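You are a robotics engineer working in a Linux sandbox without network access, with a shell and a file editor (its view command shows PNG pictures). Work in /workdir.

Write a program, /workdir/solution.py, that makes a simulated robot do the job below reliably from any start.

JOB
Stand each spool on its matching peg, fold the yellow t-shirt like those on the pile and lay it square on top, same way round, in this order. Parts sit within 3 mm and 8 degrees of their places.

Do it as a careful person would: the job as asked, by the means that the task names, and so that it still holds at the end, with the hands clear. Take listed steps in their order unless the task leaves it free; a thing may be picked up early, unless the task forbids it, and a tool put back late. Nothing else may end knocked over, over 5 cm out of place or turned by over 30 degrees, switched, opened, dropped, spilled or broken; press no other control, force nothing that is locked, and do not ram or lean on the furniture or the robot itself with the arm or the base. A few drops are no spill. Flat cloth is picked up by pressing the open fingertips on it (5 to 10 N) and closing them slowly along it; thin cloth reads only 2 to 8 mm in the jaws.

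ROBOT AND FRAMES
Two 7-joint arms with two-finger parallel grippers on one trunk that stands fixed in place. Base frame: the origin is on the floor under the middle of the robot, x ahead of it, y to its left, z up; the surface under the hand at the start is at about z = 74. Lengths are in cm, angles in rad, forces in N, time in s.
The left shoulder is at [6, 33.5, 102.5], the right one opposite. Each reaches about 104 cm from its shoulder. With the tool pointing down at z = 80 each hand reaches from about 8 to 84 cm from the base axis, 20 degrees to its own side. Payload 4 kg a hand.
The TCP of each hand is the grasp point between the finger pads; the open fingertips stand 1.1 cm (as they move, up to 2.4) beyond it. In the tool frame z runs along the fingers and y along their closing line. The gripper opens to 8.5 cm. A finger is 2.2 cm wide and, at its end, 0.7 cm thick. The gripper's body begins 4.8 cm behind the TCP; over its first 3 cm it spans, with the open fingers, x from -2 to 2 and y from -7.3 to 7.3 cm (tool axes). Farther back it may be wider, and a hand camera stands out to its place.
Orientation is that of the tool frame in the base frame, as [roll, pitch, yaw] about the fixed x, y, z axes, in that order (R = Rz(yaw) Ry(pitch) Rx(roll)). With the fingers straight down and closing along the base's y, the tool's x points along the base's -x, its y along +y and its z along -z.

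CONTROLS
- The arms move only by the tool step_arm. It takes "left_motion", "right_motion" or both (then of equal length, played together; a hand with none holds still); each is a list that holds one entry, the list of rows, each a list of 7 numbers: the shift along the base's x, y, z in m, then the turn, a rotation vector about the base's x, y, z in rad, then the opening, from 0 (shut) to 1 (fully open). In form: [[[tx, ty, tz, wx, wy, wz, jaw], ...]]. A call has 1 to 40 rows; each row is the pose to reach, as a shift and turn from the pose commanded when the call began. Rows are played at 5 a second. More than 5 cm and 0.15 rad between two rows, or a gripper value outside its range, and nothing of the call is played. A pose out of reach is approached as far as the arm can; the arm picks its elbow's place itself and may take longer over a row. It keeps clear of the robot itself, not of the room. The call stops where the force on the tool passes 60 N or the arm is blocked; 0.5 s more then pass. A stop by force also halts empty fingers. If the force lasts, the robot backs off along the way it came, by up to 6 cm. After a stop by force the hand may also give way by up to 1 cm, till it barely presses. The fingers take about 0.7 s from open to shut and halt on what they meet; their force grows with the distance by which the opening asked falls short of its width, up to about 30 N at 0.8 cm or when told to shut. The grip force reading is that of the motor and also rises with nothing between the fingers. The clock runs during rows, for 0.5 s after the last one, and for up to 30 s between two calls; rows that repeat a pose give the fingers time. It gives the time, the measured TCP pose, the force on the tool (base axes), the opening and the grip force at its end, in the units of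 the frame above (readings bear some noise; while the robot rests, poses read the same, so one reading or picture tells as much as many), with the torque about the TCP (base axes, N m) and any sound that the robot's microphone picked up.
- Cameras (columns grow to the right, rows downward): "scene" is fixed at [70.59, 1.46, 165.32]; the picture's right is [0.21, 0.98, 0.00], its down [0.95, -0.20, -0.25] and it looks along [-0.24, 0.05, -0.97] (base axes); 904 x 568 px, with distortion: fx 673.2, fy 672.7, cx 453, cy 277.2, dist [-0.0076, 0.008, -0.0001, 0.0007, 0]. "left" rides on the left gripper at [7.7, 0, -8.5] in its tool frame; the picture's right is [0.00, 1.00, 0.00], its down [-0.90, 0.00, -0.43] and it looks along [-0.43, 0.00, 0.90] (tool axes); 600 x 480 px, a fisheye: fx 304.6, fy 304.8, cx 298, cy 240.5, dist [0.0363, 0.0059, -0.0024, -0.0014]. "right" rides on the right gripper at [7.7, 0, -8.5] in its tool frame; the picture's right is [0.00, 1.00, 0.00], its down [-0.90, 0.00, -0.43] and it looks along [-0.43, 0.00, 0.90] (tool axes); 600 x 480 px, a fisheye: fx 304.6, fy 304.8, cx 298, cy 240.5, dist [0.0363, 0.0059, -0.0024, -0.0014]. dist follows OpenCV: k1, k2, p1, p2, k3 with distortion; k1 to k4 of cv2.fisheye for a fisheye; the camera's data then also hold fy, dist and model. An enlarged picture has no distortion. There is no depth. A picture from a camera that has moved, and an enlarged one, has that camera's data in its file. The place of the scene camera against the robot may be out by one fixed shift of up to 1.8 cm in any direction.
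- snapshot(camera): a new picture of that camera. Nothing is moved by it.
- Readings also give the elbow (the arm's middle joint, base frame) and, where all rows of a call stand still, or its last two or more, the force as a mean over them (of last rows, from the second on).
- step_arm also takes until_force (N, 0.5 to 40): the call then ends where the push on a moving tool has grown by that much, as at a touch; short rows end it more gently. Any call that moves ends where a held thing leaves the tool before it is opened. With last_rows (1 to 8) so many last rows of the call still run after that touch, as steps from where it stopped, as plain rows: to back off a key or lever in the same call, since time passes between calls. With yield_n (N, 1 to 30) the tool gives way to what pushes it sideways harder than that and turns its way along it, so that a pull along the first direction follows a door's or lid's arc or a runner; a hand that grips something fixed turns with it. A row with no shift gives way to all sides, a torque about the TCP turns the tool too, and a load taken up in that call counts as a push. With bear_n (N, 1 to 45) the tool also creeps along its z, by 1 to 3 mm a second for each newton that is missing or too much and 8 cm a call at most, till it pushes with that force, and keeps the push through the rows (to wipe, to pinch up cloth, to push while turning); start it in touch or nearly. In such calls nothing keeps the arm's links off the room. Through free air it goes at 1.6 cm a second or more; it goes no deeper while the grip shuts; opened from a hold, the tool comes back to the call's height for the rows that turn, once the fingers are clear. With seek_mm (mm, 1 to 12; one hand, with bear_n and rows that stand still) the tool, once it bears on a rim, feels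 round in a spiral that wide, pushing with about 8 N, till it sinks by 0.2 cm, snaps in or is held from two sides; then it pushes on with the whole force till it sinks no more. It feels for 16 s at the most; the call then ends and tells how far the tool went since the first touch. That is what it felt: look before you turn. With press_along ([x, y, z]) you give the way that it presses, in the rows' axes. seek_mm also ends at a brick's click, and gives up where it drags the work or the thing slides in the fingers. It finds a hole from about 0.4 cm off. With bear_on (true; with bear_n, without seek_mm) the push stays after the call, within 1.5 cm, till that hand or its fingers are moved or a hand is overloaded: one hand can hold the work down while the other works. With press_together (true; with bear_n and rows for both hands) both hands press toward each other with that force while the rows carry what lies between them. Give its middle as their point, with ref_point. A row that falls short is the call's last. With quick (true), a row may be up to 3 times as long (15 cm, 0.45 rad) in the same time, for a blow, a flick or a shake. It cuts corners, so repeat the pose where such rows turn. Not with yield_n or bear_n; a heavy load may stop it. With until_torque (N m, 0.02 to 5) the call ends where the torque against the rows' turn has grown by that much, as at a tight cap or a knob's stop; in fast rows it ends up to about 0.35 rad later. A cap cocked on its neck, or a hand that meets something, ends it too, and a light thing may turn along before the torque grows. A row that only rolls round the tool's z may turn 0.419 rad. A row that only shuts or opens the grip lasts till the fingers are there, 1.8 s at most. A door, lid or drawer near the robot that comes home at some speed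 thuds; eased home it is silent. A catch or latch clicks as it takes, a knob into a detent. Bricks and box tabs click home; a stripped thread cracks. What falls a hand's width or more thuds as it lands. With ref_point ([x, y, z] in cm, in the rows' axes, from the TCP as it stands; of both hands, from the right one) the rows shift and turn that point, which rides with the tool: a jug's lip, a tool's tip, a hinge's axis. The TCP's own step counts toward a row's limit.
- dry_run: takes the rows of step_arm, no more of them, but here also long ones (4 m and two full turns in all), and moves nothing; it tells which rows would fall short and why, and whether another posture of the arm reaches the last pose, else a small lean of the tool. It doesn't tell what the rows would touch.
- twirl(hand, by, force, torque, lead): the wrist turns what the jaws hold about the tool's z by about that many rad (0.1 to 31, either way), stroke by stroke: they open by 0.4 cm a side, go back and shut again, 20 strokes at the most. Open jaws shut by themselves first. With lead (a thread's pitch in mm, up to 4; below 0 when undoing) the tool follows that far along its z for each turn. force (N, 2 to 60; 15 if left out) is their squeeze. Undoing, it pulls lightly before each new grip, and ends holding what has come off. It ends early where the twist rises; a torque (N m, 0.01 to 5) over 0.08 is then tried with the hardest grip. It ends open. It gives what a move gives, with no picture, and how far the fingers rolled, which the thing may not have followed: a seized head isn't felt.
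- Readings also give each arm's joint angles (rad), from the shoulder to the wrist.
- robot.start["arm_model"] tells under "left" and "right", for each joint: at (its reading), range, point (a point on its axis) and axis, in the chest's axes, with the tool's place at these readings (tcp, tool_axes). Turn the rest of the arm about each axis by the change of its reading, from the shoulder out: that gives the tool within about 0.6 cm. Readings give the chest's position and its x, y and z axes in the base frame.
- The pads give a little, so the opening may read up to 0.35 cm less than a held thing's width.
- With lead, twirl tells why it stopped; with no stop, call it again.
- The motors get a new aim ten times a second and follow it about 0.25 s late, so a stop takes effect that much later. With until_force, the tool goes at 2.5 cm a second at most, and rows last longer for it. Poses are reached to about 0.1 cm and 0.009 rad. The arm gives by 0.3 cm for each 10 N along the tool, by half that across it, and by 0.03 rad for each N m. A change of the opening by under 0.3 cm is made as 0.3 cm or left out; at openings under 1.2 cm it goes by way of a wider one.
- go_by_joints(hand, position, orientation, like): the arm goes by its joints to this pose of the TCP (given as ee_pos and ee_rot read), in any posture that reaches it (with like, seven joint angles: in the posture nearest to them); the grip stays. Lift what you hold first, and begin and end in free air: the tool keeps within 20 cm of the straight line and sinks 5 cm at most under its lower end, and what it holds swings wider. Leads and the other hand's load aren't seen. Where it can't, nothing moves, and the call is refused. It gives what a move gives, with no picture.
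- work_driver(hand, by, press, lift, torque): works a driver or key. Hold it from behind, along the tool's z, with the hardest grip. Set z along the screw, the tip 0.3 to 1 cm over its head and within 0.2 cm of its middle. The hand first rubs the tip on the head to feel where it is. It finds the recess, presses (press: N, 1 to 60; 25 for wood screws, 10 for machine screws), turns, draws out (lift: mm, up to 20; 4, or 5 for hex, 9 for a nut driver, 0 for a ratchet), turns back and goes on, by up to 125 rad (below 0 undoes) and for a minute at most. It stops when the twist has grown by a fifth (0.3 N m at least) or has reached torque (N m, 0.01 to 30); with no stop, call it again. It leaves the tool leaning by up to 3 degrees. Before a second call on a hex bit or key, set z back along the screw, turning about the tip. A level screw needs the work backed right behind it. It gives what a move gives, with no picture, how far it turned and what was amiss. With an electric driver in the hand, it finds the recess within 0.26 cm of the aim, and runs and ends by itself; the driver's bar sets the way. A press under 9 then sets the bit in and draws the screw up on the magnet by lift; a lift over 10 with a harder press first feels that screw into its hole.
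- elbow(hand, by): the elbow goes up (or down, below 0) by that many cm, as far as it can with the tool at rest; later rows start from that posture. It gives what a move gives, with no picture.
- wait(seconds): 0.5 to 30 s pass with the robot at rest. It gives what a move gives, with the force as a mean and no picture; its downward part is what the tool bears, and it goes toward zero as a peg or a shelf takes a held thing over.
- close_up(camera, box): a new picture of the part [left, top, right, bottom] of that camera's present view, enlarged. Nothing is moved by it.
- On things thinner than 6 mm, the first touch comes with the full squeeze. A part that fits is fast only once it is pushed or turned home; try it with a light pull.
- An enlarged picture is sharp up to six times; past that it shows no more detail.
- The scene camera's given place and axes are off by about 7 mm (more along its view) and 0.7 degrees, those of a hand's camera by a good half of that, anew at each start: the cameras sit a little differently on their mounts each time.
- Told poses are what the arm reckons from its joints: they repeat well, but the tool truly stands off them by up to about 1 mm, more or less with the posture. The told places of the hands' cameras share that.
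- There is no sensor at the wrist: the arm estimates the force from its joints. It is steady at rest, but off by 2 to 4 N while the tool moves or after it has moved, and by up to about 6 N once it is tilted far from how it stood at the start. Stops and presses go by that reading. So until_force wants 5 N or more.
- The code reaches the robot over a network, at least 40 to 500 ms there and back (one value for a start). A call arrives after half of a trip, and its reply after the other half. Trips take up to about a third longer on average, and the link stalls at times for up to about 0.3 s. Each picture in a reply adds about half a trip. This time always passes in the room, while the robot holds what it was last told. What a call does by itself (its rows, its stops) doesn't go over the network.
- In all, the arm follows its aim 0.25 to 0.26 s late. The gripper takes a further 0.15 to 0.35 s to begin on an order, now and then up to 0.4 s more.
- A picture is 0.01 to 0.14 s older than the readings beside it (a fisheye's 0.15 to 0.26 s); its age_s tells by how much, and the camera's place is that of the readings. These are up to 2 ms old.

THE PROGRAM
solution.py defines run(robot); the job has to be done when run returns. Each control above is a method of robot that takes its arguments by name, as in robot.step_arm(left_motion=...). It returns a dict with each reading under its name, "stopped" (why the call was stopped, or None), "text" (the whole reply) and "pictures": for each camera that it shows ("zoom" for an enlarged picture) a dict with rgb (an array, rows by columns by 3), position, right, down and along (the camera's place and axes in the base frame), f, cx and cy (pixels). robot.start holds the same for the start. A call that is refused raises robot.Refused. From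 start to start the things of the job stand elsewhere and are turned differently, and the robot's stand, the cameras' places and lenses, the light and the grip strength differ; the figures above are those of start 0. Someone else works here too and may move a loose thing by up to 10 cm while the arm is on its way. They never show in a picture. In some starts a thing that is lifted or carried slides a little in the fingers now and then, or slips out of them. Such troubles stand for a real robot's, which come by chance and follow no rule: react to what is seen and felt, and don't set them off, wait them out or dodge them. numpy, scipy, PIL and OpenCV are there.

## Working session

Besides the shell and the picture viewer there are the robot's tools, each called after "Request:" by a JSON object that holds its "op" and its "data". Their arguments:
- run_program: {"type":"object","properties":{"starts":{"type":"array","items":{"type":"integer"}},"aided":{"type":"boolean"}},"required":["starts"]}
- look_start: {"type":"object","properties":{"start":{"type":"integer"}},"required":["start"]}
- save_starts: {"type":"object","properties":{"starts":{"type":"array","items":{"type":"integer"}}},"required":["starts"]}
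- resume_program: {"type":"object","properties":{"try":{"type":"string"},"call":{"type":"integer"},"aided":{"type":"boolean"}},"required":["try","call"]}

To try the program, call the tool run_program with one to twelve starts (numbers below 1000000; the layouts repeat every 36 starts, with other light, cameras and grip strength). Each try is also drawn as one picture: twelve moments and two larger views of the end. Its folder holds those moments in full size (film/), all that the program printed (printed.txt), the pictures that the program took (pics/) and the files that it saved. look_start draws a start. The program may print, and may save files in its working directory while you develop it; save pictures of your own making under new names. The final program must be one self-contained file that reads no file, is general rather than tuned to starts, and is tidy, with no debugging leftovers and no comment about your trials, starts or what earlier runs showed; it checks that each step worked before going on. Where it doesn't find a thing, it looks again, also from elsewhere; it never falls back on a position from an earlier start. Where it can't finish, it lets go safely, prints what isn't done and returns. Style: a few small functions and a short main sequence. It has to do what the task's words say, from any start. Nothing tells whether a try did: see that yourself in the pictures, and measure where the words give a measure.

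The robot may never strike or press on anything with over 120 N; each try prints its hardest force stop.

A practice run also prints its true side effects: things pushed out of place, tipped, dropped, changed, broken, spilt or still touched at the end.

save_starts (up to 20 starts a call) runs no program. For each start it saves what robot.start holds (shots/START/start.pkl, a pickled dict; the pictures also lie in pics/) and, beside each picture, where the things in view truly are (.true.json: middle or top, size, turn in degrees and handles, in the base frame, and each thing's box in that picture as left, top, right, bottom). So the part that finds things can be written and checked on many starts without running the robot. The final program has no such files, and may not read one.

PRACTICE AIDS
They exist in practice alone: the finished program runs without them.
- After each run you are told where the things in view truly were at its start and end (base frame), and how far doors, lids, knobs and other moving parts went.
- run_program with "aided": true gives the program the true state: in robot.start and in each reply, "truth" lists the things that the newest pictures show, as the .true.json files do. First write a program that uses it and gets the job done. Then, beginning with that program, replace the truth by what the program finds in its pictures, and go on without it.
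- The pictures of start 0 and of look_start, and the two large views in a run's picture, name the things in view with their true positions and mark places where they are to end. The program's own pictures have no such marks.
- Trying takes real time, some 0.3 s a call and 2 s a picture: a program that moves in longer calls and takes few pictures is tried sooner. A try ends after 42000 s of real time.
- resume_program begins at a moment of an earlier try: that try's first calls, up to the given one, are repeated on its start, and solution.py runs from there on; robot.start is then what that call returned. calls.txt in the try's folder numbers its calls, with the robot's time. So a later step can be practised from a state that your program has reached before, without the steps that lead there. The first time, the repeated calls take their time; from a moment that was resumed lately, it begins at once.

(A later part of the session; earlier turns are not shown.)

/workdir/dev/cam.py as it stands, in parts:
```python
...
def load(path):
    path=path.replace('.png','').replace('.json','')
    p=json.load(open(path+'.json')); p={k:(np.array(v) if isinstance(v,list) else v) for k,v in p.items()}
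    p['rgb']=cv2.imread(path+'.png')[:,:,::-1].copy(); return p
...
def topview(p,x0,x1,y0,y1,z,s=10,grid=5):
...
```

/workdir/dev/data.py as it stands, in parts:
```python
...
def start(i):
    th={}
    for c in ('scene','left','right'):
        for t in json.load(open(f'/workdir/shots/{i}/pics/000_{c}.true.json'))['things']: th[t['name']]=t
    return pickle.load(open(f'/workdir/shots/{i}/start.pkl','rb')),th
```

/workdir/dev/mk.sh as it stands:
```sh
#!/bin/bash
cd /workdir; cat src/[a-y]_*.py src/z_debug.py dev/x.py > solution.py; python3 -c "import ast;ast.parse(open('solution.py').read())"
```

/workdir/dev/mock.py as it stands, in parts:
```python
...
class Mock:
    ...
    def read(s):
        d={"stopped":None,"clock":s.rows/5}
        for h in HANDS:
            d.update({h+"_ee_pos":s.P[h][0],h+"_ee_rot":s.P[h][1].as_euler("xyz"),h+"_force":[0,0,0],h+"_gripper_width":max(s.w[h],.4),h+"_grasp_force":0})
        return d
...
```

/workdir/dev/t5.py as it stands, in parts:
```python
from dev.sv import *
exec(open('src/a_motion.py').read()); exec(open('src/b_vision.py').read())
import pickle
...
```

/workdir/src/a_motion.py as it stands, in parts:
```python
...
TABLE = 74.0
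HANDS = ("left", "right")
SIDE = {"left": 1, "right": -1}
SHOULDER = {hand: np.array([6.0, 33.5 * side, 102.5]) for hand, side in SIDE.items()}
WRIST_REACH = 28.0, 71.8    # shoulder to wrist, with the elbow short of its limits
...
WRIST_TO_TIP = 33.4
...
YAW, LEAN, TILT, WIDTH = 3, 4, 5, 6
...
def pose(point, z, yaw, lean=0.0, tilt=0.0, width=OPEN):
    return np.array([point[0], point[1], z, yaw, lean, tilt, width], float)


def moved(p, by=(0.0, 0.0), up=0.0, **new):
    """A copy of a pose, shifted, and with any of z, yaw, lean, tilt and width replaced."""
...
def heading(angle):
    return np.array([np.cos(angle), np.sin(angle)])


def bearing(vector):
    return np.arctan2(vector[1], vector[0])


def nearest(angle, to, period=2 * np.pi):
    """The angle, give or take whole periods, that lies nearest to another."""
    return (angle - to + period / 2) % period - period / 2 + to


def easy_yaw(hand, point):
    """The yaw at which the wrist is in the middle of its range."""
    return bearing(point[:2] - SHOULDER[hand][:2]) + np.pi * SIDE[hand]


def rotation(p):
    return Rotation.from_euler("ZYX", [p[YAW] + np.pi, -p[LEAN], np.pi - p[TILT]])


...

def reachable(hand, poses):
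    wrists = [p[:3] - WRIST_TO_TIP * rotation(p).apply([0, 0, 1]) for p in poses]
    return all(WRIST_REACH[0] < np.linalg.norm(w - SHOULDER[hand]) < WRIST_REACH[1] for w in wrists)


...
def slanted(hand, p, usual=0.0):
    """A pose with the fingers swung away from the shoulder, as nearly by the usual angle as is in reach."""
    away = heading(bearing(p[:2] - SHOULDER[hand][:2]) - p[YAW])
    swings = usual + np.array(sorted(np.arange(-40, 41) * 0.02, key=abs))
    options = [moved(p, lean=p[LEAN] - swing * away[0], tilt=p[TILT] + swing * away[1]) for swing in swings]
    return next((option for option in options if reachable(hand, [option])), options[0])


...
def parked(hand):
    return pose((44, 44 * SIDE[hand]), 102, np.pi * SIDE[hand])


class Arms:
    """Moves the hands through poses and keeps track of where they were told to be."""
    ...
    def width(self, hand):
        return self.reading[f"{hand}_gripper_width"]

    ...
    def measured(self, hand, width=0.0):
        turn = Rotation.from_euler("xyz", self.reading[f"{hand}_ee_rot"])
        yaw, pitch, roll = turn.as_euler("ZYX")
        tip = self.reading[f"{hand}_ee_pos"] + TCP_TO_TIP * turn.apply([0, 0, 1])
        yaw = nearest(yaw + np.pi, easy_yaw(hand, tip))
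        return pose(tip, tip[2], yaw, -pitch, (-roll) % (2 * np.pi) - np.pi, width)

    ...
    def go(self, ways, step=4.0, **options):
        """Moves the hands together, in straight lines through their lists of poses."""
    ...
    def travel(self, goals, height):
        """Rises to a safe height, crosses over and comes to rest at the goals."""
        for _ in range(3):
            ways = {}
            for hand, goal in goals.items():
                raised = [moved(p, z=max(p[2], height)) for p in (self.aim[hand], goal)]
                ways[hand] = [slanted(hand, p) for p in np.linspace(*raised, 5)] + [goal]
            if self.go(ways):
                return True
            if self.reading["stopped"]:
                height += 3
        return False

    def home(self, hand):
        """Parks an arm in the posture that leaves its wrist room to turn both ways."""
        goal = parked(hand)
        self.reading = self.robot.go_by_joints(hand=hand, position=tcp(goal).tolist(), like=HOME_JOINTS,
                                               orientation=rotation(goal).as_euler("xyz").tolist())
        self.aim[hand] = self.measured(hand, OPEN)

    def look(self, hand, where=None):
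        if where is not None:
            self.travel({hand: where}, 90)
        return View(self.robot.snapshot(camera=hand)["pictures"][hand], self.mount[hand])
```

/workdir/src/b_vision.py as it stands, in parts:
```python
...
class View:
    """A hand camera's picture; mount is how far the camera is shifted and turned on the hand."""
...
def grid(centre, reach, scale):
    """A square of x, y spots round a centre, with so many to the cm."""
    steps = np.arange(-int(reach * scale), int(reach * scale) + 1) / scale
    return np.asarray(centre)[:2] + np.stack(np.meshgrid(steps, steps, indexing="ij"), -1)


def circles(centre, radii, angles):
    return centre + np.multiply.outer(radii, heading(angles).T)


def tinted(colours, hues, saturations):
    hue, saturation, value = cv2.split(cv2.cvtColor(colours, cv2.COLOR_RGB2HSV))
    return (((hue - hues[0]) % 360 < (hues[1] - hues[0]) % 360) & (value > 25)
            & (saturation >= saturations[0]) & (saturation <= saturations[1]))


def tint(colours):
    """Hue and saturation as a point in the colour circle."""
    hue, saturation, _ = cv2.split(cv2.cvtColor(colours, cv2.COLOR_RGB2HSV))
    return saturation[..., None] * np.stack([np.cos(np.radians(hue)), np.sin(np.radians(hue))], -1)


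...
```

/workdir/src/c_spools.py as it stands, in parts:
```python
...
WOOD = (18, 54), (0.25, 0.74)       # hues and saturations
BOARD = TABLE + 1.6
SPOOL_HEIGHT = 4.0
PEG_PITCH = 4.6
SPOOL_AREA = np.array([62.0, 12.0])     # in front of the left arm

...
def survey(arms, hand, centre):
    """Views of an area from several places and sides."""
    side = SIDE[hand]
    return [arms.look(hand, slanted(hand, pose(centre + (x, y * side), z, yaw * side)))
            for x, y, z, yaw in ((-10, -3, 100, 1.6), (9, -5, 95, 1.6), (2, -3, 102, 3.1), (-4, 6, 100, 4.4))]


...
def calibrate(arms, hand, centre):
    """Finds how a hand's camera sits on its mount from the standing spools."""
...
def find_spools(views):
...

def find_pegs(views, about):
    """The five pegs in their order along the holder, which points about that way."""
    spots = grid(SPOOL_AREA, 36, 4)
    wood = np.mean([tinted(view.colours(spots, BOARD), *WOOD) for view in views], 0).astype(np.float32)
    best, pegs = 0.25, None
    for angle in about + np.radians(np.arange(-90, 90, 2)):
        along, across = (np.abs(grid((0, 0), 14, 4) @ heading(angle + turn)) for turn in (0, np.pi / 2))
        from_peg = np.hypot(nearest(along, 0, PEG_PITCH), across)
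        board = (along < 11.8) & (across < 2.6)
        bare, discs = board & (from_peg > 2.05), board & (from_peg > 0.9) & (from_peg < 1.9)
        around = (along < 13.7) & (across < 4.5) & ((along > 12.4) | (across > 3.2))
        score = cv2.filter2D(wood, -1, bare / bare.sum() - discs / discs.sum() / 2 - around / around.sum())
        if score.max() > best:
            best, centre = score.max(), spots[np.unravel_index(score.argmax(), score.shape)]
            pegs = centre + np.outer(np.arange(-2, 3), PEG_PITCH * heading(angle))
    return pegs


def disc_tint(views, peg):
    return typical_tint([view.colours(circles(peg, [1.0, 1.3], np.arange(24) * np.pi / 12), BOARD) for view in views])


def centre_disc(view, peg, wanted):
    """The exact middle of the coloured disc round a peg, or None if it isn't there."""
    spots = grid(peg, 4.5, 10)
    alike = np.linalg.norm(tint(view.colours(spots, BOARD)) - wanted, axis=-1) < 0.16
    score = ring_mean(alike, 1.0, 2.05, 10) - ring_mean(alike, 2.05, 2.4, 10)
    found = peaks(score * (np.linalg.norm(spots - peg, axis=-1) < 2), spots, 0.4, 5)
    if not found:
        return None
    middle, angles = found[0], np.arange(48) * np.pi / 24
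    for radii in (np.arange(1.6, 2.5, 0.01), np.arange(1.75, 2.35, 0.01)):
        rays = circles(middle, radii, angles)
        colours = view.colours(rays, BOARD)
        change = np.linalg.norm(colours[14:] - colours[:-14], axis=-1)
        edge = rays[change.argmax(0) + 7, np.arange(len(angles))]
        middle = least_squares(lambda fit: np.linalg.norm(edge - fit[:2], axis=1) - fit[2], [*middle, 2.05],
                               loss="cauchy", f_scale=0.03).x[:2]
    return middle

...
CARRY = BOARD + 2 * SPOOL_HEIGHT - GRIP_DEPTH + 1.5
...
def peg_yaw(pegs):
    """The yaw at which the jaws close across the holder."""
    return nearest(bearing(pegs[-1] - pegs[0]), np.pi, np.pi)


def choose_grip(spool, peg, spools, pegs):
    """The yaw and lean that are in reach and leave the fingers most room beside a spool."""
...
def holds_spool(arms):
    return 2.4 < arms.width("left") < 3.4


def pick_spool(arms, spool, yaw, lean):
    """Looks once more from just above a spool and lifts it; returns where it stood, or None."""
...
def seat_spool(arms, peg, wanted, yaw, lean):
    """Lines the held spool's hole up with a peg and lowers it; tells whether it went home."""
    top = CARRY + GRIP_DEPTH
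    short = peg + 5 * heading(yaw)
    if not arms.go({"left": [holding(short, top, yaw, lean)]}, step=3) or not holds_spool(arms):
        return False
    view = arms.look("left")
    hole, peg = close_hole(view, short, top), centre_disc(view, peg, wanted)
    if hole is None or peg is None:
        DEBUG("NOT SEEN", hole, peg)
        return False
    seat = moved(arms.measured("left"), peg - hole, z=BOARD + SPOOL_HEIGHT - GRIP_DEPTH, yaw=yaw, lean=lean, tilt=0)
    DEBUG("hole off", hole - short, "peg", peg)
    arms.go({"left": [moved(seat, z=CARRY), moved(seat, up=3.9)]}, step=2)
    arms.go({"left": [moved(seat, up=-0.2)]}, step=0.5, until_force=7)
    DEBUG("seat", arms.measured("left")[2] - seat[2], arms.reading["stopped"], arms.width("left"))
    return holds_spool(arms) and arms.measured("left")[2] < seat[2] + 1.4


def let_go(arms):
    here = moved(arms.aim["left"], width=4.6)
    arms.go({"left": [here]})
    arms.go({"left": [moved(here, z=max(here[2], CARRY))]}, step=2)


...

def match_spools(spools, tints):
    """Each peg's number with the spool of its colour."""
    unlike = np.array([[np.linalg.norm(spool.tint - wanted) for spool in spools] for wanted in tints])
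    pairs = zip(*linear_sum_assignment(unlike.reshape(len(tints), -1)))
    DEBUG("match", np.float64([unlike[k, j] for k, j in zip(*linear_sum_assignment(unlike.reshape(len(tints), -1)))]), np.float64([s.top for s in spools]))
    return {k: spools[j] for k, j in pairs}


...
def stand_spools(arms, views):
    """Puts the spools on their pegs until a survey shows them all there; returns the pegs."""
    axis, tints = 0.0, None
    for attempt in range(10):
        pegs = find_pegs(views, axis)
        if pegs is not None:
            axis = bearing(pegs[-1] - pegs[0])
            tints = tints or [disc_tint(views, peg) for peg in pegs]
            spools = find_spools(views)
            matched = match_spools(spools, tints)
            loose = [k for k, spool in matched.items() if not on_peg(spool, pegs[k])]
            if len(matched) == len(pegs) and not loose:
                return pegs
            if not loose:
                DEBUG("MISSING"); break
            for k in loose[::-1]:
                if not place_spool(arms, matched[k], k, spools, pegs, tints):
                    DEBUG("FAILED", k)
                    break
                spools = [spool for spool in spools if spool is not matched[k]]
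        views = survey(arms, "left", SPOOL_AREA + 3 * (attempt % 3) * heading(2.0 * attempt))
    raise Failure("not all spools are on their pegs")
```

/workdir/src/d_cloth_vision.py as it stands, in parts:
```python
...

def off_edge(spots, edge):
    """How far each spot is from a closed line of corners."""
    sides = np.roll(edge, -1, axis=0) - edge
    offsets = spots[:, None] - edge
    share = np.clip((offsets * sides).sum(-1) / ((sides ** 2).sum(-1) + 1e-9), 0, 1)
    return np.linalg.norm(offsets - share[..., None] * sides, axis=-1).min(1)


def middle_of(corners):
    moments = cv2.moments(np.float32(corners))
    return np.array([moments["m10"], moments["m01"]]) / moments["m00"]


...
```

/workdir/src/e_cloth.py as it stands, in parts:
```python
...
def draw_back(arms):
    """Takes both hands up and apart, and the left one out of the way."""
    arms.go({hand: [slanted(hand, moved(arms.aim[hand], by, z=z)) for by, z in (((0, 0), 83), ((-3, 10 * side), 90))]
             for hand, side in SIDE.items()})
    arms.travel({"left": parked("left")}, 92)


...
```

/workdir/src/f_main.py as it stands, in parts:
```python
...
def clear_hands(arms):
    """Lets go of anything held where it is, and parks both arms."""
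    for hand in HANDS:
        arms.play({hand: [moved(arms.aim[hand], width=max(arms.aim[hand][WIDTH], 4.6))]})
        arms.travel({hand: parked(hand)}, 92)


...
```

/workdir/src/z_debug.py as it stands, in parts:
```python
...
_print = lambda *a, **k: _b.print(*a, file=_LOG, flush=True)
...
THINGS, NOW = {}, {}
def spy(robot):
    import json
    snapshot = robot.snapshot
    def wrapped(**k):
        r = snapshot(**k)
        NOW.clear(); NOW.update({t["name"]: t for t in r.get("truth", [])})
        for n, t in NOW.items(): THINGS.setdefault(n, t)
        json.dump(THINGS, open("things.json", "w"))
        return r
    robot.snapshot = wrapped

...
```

View /workdir/dev/o.jpg

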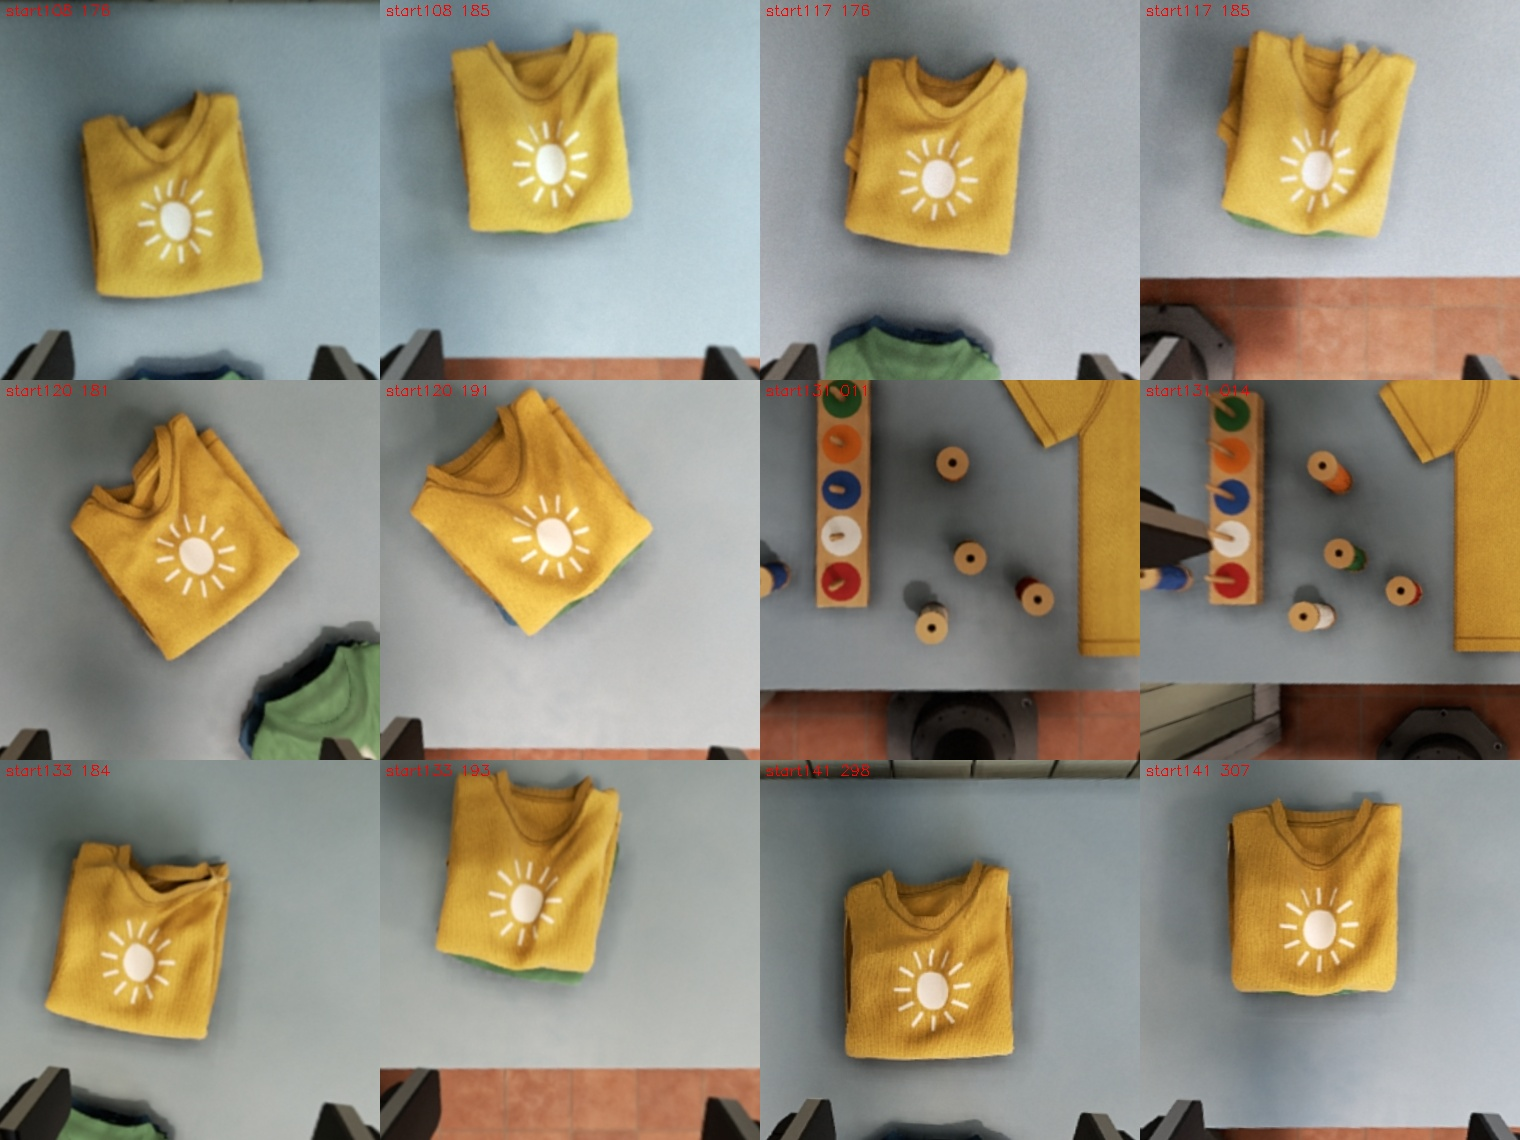

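View /workdir/runs/030_start131/film.png

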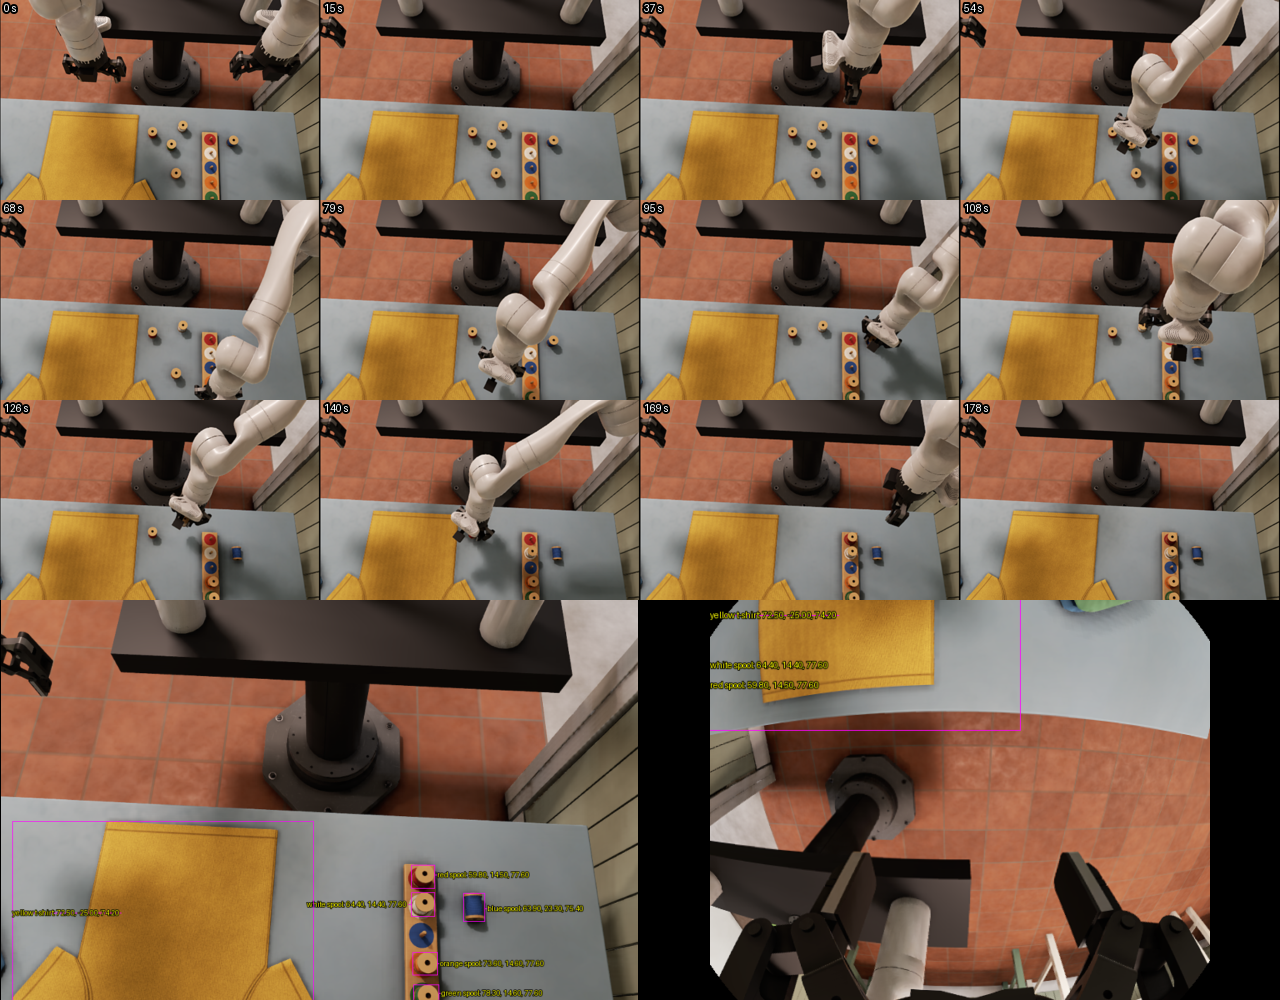

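```bash
cd /workdir; cat data/030_start131/log.txt | cut -c1-330; echo; sed '/SPOOLS/q' data/030_start141/log.txt | cut -c1-200; grep -A1 NOT-ARR data/030_start141/log.txt | tail -12 | cut -c1-330; ls runs/030_start131/pics | grep png | tr '\n' ' '; cat runs/030_start131/pics/$(ls runs/030_start131/pics | grep json | tail -1) | head -c 900
```

```text
match [0.13, 0.16, 0.02, 0.05, 0.14] [78.0, 78.0, 78.0, 78.0, 78.1]
pick 4 [62.42, 1.63] [62.24, 1.59] 2.63 0.2 2.99
hole off [0.03, -0.11] peg [78.04, 14.38]
seat -0.01 None 2.99
pick 3 [71.39, 3.38] [71.28, 3.33] 2.71 0.2 2.93
hole off [-0.1, -0.11] peg [73.37, 14.41]
seat -0.02 None 2.93
  [ 97.0] n4 4s NOT-ARRIVED  | l [60.34, 21.47, 82.0, 2.53, 0.2, 0.0, 0.0] e[0.02, 0.0, 0.03] F0.5 w0.00 g31
   TEXT stopped in row 4 (left hand): the held thing left the tool; the commanded pose is now the measured one
pick 2 [60.06, 21.76] None 2.53 0.2 0.0
FAILED 2
match [0.13, 0.17, 0.02, 0.03] [78.0, 78.0, 79.6, 79.6]
pick 1 [55.84, 5.2] [55.76, 5.21] 2.63 0.2 2.84
hole off [-0.02, -0.08] peg [64.17, 14.4]
seat -0.01 None 2.84
pick 0 [58.54, -4.77] [58.4, -4.75] 2.51 0.2 2.99
hole off [-0.08, -0.09] peg [59.58, 14.41]
seat -0.0 None 2.99
match [0.07, 0.04, 0.03, 0.04] [79.6, 79.6, 79.6, 79.6]
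MISSING
  [173.0] n14 6s NOT-ARRIVED  | l [44.0, 44.0, 102.0, 3.14, 0.0, 0.0, 8.5] e[1.61, -3.39, 0.06] F0.6 w8.47 g0
   TEXT the left upper arm leant on something, up to 50 N | hardest press of base, trunk or arm so far: 40 N | stops so far: 1 | stopped in row 13 (left hand): the arm was blocked (upper arm on something outside); the commanded pose is now the measured one

match [0.02, 0.04, 0.05, 0.11, 0.04] [78.0, 78.0, 77.9, 78.0, 78.1]
pick 4 [73.2, 16.48] [73.11, 16.24] 2.89 0.2 2.96
hole off [0.03, -0.03] peg [78.46, 29.5]
seat 0.06 None 2.96
pick 3 [53.88, 8.22] [53.9, 8.26] 2.66 0.2 2.87
hole off [-0.1, 0.07] peg [73.94, 29.5]
seat -0.04 None 2.87
pick 2 [55.85, 21.77] [55.95, 21.67] 2.91 0.2 2.99
hole off [-0.02, 0.07] peg [69.56, 29.51]
seat 3.05 stopped in row 4 (left hand): the force on the tool changed by as much as was asked; the commanded pose now lies on the row's line, as far along as the tool got 2.99
  [101.3] n7 6s NOT-ARRIVED  | l [56.42, 21.56, 82.0, 2.91, 0.2, 0.0, 0.0] e[-0.04, -0.09, 0.03] F-0.2 w0.00 g33
   TEXT stopped in row 7 (left hand): the held thing left the tool; the commanded pose is now the measured one
FAILED 2
match [0.01, 0.05, 0.01, 0.04, 0.03] [78.0, 79.8, 77.9, 77.9, 79.8]
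pick 2 [57.75, 23.26] [57.8, 23.12] 3.55 0.2 2.87
hole off [-0.08, 0.1] peg [69.42, 29.56]
seat 2.99 stopped in row 5 (left hand): the force on the tool changed by as much as was asked; the commanded pose now lies on the row's line, as far along as the tool got 2.87
FAILED 2
match [0.01, 0.12, 0.02, 0.02, 0.02] [79.6, 79.6, 77.9, 78.0, 77.9]
pick 2 [57.75, 23.19] [57.83, 23.17] 3.54 0.2 2.87
hole off [0.02, 0.05] peg [69.4, 29.35]
seat 0.01 None 2.87
pick 1 [60.51, 9.29] [60.49, 9.42] 2.72 0.2 2.99
hole off [0.04, 0.04] peg [64.83, 29.36]
seat 2.96 stopped in row 5 (left hand): the force on the tool changed by as much as was asked; the commanded pose now lies on the row's line, as far along as the tool got 2.92
FAILED 1
match [0.0, 0.04, 0.02, 0.02, 0.02] [77.9, 79.7, 77.8, 79.8, 79.9]
pick 1 [60.77, 9.41] [60.78, 9.4] 2.73 0.2 2.87
hole off [-0.06, 0.11] peg [64.97, 29.42]
seat 3.0 stopped in row 4 (left hand): the force on the tool changed by as much as was asked; the commanded pose now lies on the row's line, as far along as the tool got 2.87
FAILED 1
match [0.0, 0.1, 0.01, 0.03, 0.02] [77.9, 79.6, 77.9, 79.6, 79.6]
pick 1 [60.72, 9.5] [60.73, 9.55] 2.73 0.2 2.84
hole off [-0.12, 0.07] peg [64.81, 29.38]
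seat -0.14 None 2.84
pick 0 [70.77, 7.69] [70.65, 7.72] 2.76 0.2 2.99
hole off [-0.1, 0.05] peg [60.46, 29.36]
seat 3.0 stopped in row 4 (left hand): the force on the tool changed by as much as was asked; the commanded pose now lies on the row's line, as far along as the tool got 2.99
FAILED 0
match [0.01, 0.06, 0.02, 0.02, 0.02] [79.7, 79.7, 79.7, 77.9, 79.7]
pick 0 [70.82, 7.77] [70.67, 7.82] 2.76 0.2 2.92
hole off [-0.12, 0.11] peg [60.25, 29.54]
seat -0.14 None 2.87
match [0.0, 0.03, 0.03, 0.03, 0.02] [79.9, 79.7, 80.0, 80.0, 80.2]
SPOOLS DONE 346.3 [28.52, 10.94, 35.59, 0.91, -0.71, 0.65] [-9.45, -35.81, -12.26, 0.66, 0.16, -0.15]
--
  [360.8] n15 11s NOT-ARRIVED  | l [54.89, 4.33, 79.29, 3.14, 0.5, 0.04, 4.4] e[-0.35, 1.24, 7.15] F-0.4 w4.40 g0 | r [82.2, 12.01, 79.46, -3.14, 0.74, 0.04, 4.4] e[-0.06, -0.01, 6.52] F-0.5 w4.44 g0
   TEXT 
--
  [402.5] n5 2s NOT-ARRIVED  | l [51.67, -0.15, 90.0, 3.11, 0.3, -0.04, 2.0] e[3.0, -10.05, -9.25] F-0.4 w1.96 g0 | r [79.18, -13.23, 90.0, -3.17, 0.36, -0.05, 2.0] e[3.02, 9.98, -7.14] F1.5 w1.96 g0
   TEXT 
  [403.2] n20 1s NOT-ARRIVED  | l [44.0, 44.0, 102.0, 3.14, 0.0, 0.0, 8.5] e[10.66, -54.18, -21.18] F-0.3 w1.96 g0
   TEXT 
  [404.5] n20 2s NOT-ARRIVED  | l [44.0, 44.0, 102.0, 3.14, 0.0, 0.0, 8.5] e[10.66, -54.18, -21.16] F-0.1 w8.52 g0
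   TEXT 
  [405.2] n20 1s NOT-ARRIVED  | l [44.0, 44.0, 102.0, 3.14, 0.0, 0.0, 8.5] e[10.66, -54.18, -21.16] F-0.3 w8.52 g0
   TEXT 
000_left.png 000_right.png 000_scene.png 006_right.png 009_right.png 011_right.png 014_right.png 018_left.png 020_left.png 023_left.png 025_left.png 028_left.png 035_left.png 042_left.png 050_left.png 058_left.png 068_left.png 070_left.png 073_left.png 075_left.png 078_left.png 085_left.png 092_left.png 099_left.png 106_left.png 109_left.png 111_left.png 113_left.png {"position": [59.14, 27.94, 110.88], "right": [0.9513, -0.3081, 0.0007], "down": [-0.279, -0.8603, 0.4267], "along": [-0.1308, -0.4061, -0.9044], "f": 304.6, "cx": 298.0, "cy": 240.5, "fy": 304.8, "dist": [0.0363, 0.0059, -0.0024, -0.0014], "model": "fisheye", "age_s": 0.209}
```

```bash
cd /workdir; cat > dev/t11.py <<'E'
from dev.sv import *
from dev.cam import topview
a=topview(load("data/030_start131/000_scene.png"),-40,110,-20,130,0,s=4,grid=10)
F=sorted(glob.glob("data/030_start131/*_left.png"))[-4:]
b=[topview(load(f),50,80,5,35,75.4,s=10,grid=0) for f in F]
c=topview(load("data/030_start131/000_scene.png"),10,110,-10,90,74,s=6,grid=10)
cv2.imwrite("dev/o.jpg",np.hstack([a,c,np.vstack([np.hstack(b[:2]),np.hstack(b[2:])])]))
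E
dev/py dev/t11.py; grep -c . runs/030_start131/calls.txt; tail -16 runs/030_start131/calls.txt | tr '\n' ';'; grep -n snapshot runs/030_start117/calls.txt | tail -12 | tr '\n' ';'
```

```text
96
81 149.8 s step_arm;82 151.4 s step_arm;83 152.7 s step_arm;84 156.3 s step_arm;85 156.5 s snapshot;86 159.2 s step_arm;87 159.3 s snapshot;88 162.8 s step_arm;89 162.9 s snapshot;90 166.4 s step_arm;91 166.5 s snapshot;92 169.0 s step_arm;93 173.0 s step_arm;94 174.8 s step_arm;95 176.4 s step_arm;96 178.2 s step_arm;90:90 170.2 s snapshot;92:92 172.4 s snapshot;102:102 196.7 s snapshot;112:112 224.5 s snapshot;119:119 250.6 s snapshot;129:129 281.6 s snapshot;131:131 283.9 s snapshot;133:133 288.7 s snapshot;135:135 290.9 s snapshot;141:141 306.1 s snapshot;143:143 309.1 s snapshot;151:151 332.7 s snapshot;
```

View /workdir/dev/o.jpg

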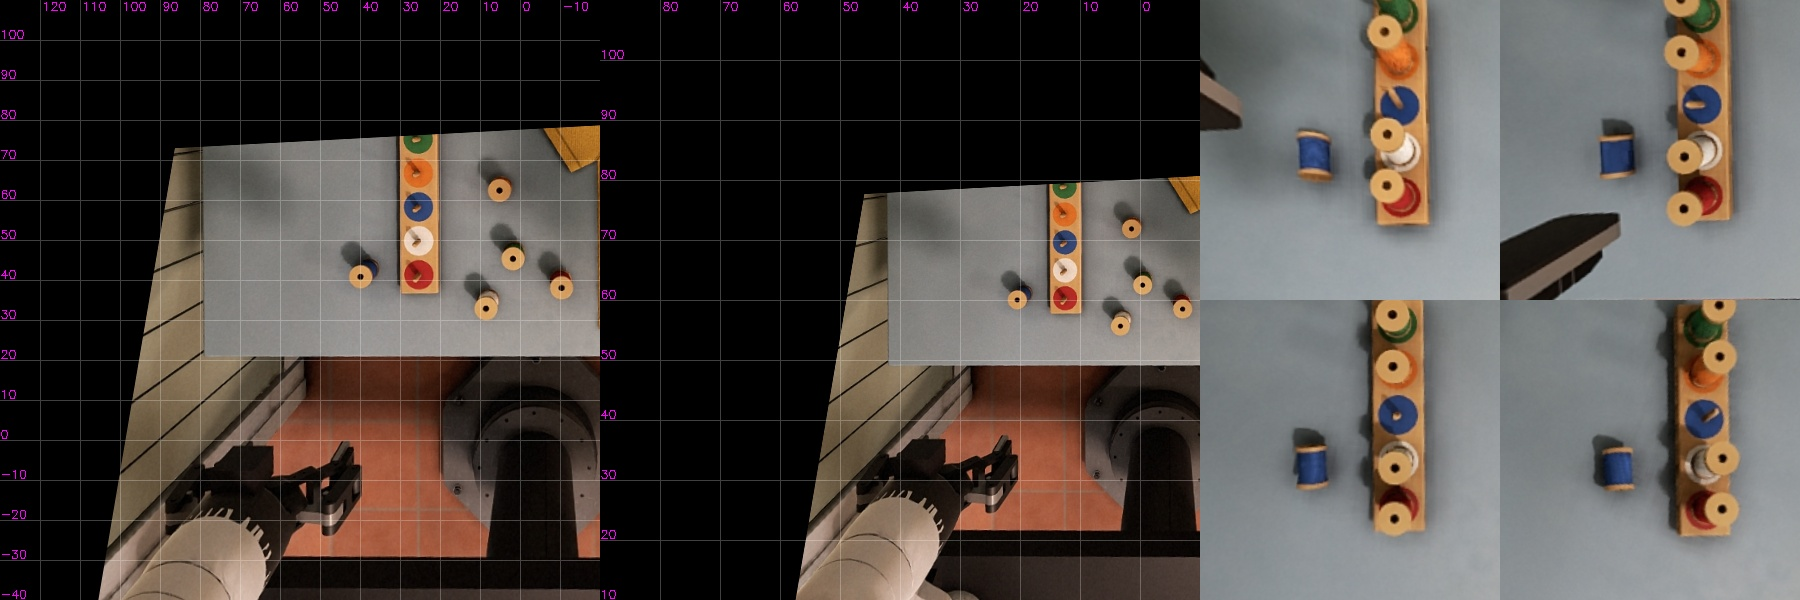

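```bash
cd /workdir; python3 - <<'E'
from dev.sub import sub
f='a_motion.py'
sub(f,'pose((44, 44 * SIDE[hand]), 102,','pose((46, 29 * SIDE[hand]), 102,')
sub(f,'''def reachable(hand, poses):
    wrists = [p[:3] - WRIST_TO_TIP * rotation(p).apply([0, 0, 1]) for p in poses]
    return all(WRIST_REACH[0] < np.linalg.norm(w - SHOULDER[hand]) < WRIST_REACH[1] for w in wrists)
''','''def wrist(p):
    return p[:3] - WRIST_TO_TIP * rotation(p).apply([0, 0, 1])


def reachable(hand, poses):
    return all(WRIST_REACH[0] < np.linalg.norm(wrist(p) - SHOULDER[hand]) < WRIST_REACH[1] for p in poses)
''')
sub(f,'''        for _ in range(3):
            ways = {}
            for hand, goal in goals.items():
''','''        for _ in range(3):
            ways = {}
            for hand, goal in goals.items():
                self.raise_elbow(hand)
''')
sub(f,'''    def home(self, hand):''','''    def raise_elbow(self, hand):
        """Brings an elbow that has drifted to one side back up, away from walls and the other arm."""
        aside = heading(bearing(wrist(self.aim[hand]) - SHOULDER[hand]) + np.pi / 2)
        if abs((self.reading[f"{hand}_elbow"] - SHOULDER[hand])[:2] @ aside) > 8:
            self.reading = self.robot.elbow(hand=hand, by=30)

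    def home(self, hand):''')

f='b_vision.py'
open('src/'+f,'a').write('''

def best_match(spots, layers, weights, reach, angles):
    """The score, middle and angle at which a pattern best fits some layers of a grid.

    weights(along, across) gives the pattern, one array for each layer.
    """
    offsets, best = grid((0, 0), reach, 1 / (spots[1, 0, 0] - spots[0, 0, 0])), (-np.inf, None, None)
    for angle in angles:
        kernels = weights(*(np.abs(offsets @ heading(angle + turn)) for turn in (0, np.pi / 2)))
        score = sum(cv2.filter2D(np.float32(layer), -1, kernel) for layer, kernel in zip(layers, kernels))
        if score.max() > best[0]:
            best = score.max(), spots[np.unravel_index(score.argmax(), score.shape)], angle
    return best


def mean_over(region):
    return region / region.sum()
''')
sub(f,'''    steps = np.arange(-int(reach * scale), int(reach * scale) + 1) / scale
''','''    steps = np.arange(-round(reach * scale), round(reach * scale) + 1) / scale
''') if False else None

f='c_spools.py'
s=open('src/'+f).read()
old=s[s.index("def find_pegs"):s.index("def disc_tint")]
sub(f,old,'''def find_pegs(views, about):
    """The five pegs in their order along the holder, which points about that way; or None."""
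    def holder(along, across):
        from_peg = np.hypot(nearest(along, 0, PEG_PITCH), across)
        board = (along < 11.8) & (across < 2.6)
        bare, discs = board & (from_peg > 2.05), board & (from_peg > 0.9) & (from_peg < 1.9)
        around = (along < 13.7) & (across < 4.5) & ((along > 12.4) | (across > 3.2))
        return [mean_over(bare) - mean_over(discs) / 2 - mean_over(around)]

    spots = grid(SPOOL_AREA, 36, 4)
    wood = np.mean([tinted(view.colours(spots, BOARD), *WOOD) for view in views], 0)
    score, centre, angle = best_match(spots, [wood], holder, 14, about + np.radians(np.arange(-90, 90, 2)))
    return centre + np.outer(np.arange(-2, 3), PEG_PITCH * heading(angle)) if score > 0.25 else None


def off_holder(spots, pegs):
    """How far spots are from the line of the pegs."""
    return off_edge(spots.reshape(-1, 2), pegs[[0, -1]]).reshape(spots.shape[:-1])


def find_fallen(views, centre, reach, wanted, pegs):
    """The middle and the axis of a spool on its side: thread of a tint between two wooden rims; or None."""
    def spool(along, across):
        thread, rims = (along < 1.4) & (across < 1.1), (along > 1.6) & (along < 2.05) & (across < 1.3)
        beside = (along < 2.05) & (across > 1.6) & (across < 2.3)
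        return (mean_over(thread) - mean_over(rims) / 2 - mean_over(beside) / 2,
                mean_over(rims) - mean_over(thread) / 2 - mean_over(beside) / 2)

    spots = grid(centre, reach, 8)
    colours = [view.colours(spots, TABLE + SPOOL_RADIUS) for view in views]
    free = off_holder(spots, pegs) > 2.6
    thread = np.mean([np.exp(-((tint(seen) - wanted) ** 2).sum(-1) / 0.05) for seen in colours], 0) * free
    wood = np.mean([tinted(seen, *WOOD) for seen in colours], 0) * free
    score, middle, angle = best_match(spots, [thread, wood], spool, 3.2, np.arange(40) * np.pi / 40)
    DEBUG("fallen", len(views), float(score), middle, np.degrees(angle))
    return (middle, angle) if score > 0.45 else None


''')
sub(f,'SPOOL_HEIGHT = 4.0\n','SPOOL_HEIGHT = 4.0\nSPOOL_RADIUS = 1.45\n')
sub(f,'''    arms.go({"left": [moved(seat, z=CARRY), moved(seat, up=3.9)]}, step=2)
    arms.go({"left": [moved(seat, up=-0.2)]}, step=0.5, until_force=7)
    DEBUG("seat", arms.measured("left")[2] - seat[2], arms.reading["stopped"], arms.width("left"))
    return holds_spool(arms) and arms.measured("left")[2] < seat[2] + 1.4
''','''    arms.go({"left": [moved(seat, z=CARRY)]}, step=2)
    for shift in [(0, 0), *circles(0, 0.25, yaw + np.array([0, 2, 4, 1, 3, 5]) * np.pi / 3)]:
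        if not holds_spool(arms):
            break
        arms.go({"left": [moved(arms.aim["left"], z=seat[2] + 3.9), moved(seat, shift, 3.9)]}, step=2)
        arms.go({"left": [moved(seat, shift, -0.2)]}, step=0.5, until_force=7)
        DEBUG("seat", np.float64(shift), arms.measured("left")[2] - seat[2], arms.width("left"))
        if arms.measured("left")[2] < seat[2] + 1.4:
            return holds_spool(arms)
    return False
''')
sub(f,'''def match_spools''','''def fallen_grips(middle, axis, pegs):
    """Grips of a spool on its side, best first; each with whether the hand can then stand it up."""
    options = []
    for quarter in range(4):
        yaw, across = nearest(axis + quarter * np.pi / 2, easy_yaw("left", middle)), quarter % 2 == 0
        half = SPOOL_RADIUS if across else SPOOL_HEIGHT / 2
        room = off_holder(middle + np.outer([-1, 1], (half + 1) * heading(yaw + np.pi / 2)), pegs).min() - 2.6
        grip = slanted("left", pose(middle, TABLE + 6, yaw, -0.25 * across, 0, 2 * half + 1.6))
        grip[:3] = [*middle, TABLE + SPOOL_RADIUS] + rotation(grip).apply([0, 0, 0.8])
        strain = abs(yaw - easy_yaw("left", middle))
        stands = across and grip[LEAN] < -0.1
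        options.append(((strain < 2.8, min(room, 1.2), stands, across, -strain), grip, stands))
    return [option[1:] for option in sorted(options, key=lambda option: option[0], reverse=True)]


def right_spool(arms, wanted, pegs, views):
    """Stands a fallen spool up beside the holder; one that is hard to get at is first only laid there."""
    found = find_fallen(views, SPOOL_AREA, 36, wanted, pegs)
    if found is None:
        return
    above = slanted("left", pose(found[0] - (3, 0), 84, np.pi, 0.3))
    found = find_fallen([arms.look("left", above)], found[0], 7, wanted, pegs)
    if found is None:
        return
    grip, stands = fallen_grips(*found, pegs)[0]
    DEBUG("right", grip, stands)
    if arms.travel({"left": moved(grip, up=5)}, CARRY + 2) and arms.go({"left": [grip]}, step=1, until_force=9):
        arms.go({"left": [moved(grip, width=0)]})
        yaw = peg_yaw(pegs) + nearest(grip[YAW] - found[1], 0, np.pi)
        down = pose(pegs[3] + 10 * heading(peg_yaw(pegs) + np.pi / 2), grip[2], yaw, grip[LEAN], 0, 0)
        if stands:
            down = moved(down, z=TABLE + 1.7, lean=min(grip[LEAN] + 1.45, 1.15))
        if arms.width("left") > 2 and arms.go({"left": [moved(grip, z=CARRY + 2, width=0), moved(down, z=CARRY + 2),
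                                                        moved(down, up=1.5)]}, step=3):
            arms.go({"left": [moved(down, up=-0.2)]}, step=0.5, until_force=7)
    DEBUG("righted", arms.measured("left"), arms.width("left"))
    let_go(arms, 6)


def match_spools''')
sub(f,'''def let_go(arms):
    here = moved(arms.aim["left"], width=4.6)''','''def let_go(arms, width=4.6):
    here = moved(arms.aim["left"], width=width)''')
sub(f,'''                DEBUG("MISSING"); break
''','''                right_spool(arms, tints[min(set(range(len(pegs))) - set(matched))], pegs, views)
''')
# off_edge is needed earlier
s=open('src/d_cloth_vision.py').read()
old=s[s.index("def off_edge"):s.index("def middle_of")]
sub('d_cloth_vision.py',old,'')
sub('b_vision.py','def tinted',old+'def tinted')

f='e_cloth.py'
sub(f,'''    """Takes both hands up and apart, and the left one out of the way."""
    arms.go({hand: [slanted(hand, moved(arms.aim[hand], by, z=z)) for by, z in (((0, 0), 83), ((-3, 10 * side), 90))]
             for hand, side in SIDE.items()})
''','''    """Takes the hands up and apart, the one that reaches farther first, and the left one out of the way."""
    for hand in sorted(HANDS, key=lambda hand: -arms.aim[hand][0]):
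        here = arms.aim[hand]
        arms.go({hand: [slanted(hand, moved(here, by, z=z)) for by, z in (((0, 0), 83), ((-3, 14 * SIDE[hand]), 90))]})
''')
s=open('src/z_debug.py').read()
s+='''
_TRACE = open('trace.txt', 'w')
def trace(robot):
    def wrap(name):
        call = getattr(robot, name)
        def wrapped(**k):
            r = call(**k)
            _b.print(name, r["clock"], *["%s tcp %s el %s q %s" % (h[0], np.round(r[h + "_ee_pos"]).astype(int).tolist(), np.round(r[h + "_elbow"]).astype(int).tolist(), np.round(r[h + "_joint angles"], 1).tolist()) for h in HANDS], file=_TRACE, flush=True)
            notes = [l for l in r["text"].split("\\n") if any(w in l for w in ("leant", "out of reach", "itself", "blocked", "thud", "sound"))]
            if notes: _print("   NOTE", r["clock"], name, " | ".join(notes)[:400])
            return r
        setattr(robot, name, wrapped)
    for name in ("step_arm", "elbow", "go_by_joints"): wrap(name)
'''
s=s.replace("def spy(robot):\n","def spy(robot):\n    trace(robot)\n")
open('src/z_debug.py','w').write(s)
E
cat > dev/x.py <<'E'

def run(robot):
    spy(robot); arms = Arms(robot)
    rng = np.random.default_rng(int(abs(robot.start["left_ee_pos"][0]) * 100))
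    for hand in HANDS: arms.home(hand)
    views = calibrate(arms, "left", SPOOL_AREA)
    pegs = find_pegs(views, 0); tints = [disc_tint(views, p) for p in pegs]; spools = find_spools(views)
    DEBUG("mount", arms.mount["left"] * 100)
    matched = match_spools(spools, tints)
    for k in rng.permutation(5)[:3]:
        yaw, lean = choose_grip(matched[k], pegs[k], spools, pegs)
        if pick_spool(arms, matched[k], yaw, lean) is not None:
            p = moved(arms.aim["left"], rng.normal(0, 2, 2), lean=lean + rng.uniform(.5, .8), yaw=yaw + rng.uniform(-1, 1))
            arms.go({"left": [p]})
        let_go(arms)
    views = survey(arms, "left", SPOOL_AREA)
    def show(): DEBUG("TRUTH", [(n[:3], t["centre"], t.get("yaw")) for n, t in NOW.items() if n.endswith("spool")])
    global right_spool
    _rs = right_spool
    def right_spool(*a): show(); _rs(*a)
    try:
        stand_spools(arms, views); print("DONE")
    except Failure as e:
        print(e)
    clear_hands(arms)
E
dev/mk.sh; cat > dev/t12.py <<'E'
from dev.sv import *
for f in sorted(glob.glob("/workdir/src/[a-y]_*.py")): exec(open(f).read())
def DEBUG(*a): print(*a)
import time
V=[View(load(f),np.zeros(6)) for f in sorted(glob.glob("data/030_start131/*_left.png"))]
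pegs=find_pegs(V[1:5],0); print(pegs); tints=[disc_tint(V[1:5],p) for p in pegs]
for k in range(5):
    t=time.time(); r=find_fallen(V[-4:],SPOOL_AREA,36,tints[k],pegs); print(k,r,time.time()-t)
    if r: print(fallen_grips(*r,pegs))
E
dev/py dev/t12.py
```

```text
[[60.05 14.75]
 [64.65 14.75]
 [69.25 14.75]
 [73.85 14.75]
 [78.45 14.75]]
fallen 4 0.40670403838157654 [57.875 14.75 ] 103.5
0 None 2.2913496494293213
fallen 4 0.5583938956260681 [72.875 -7.375] 45.0
1 (array([72.875, -7.375]), np.float64(0.7853981633974483)) 2.226266860961914
[(array([72.94084138, -7.63444331, 74.69610738,  3.92699082, -0.17962989,
        0.29162998,  4.5       ]), np.True_), (array([73.1339529 , -7.31300345, 74.69561295,  0.78539816, -0.29222207,
       -0.17497799,  4.5       ]), np.True_), (array([ 7.30374045e+01, -7.47374641e+00,  7.46729068e+01,  2.35619449e+00,
        2.33303987e-01, -5.62960896e-02,  5.60000000e+00]), False), (array([ 7.30374045e+01, -7.47374641e+00,  7.46729068e+01,  5.49778714e+00,
       -2.33303987e-01,  5.62960896e-02,  5.60000000e+00]), False)]
fallen 4 0.9291395545005798 [63.25 23.5 ] 4.5
2 (array([63.25, 23.5 ]), np.float64(0.07853981633974483)) 2.2844953536987305
[(array([63.05268696, 23.48447113, 74.67487006,  3.22013247, -0.25      ,
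        0.        ,  4.5       ]), np.True_), (array([63.25      , 23.5       , 74.65      ,  1.64933614,  0.        ,
        0.        ,  5.6       ]), False), (array([63.25     , 23.5      , 74.65     ,  4.7909288, -0.       ,
        0.       ,  5.6      ]), False), (array([63.44731304, 23.51552887, 74.67487006,  0.07853982, -0.25      ,
        0.        ,  4.5       ]), np.True_)]
fallen 4 0.38835614919662476 [46.5  37.25] 85.5
3 None 2.2378177642822266
fallen 4 0.37932124733924866 [58.125 19.   ] 108.0
4 None 2.289271116256714
```

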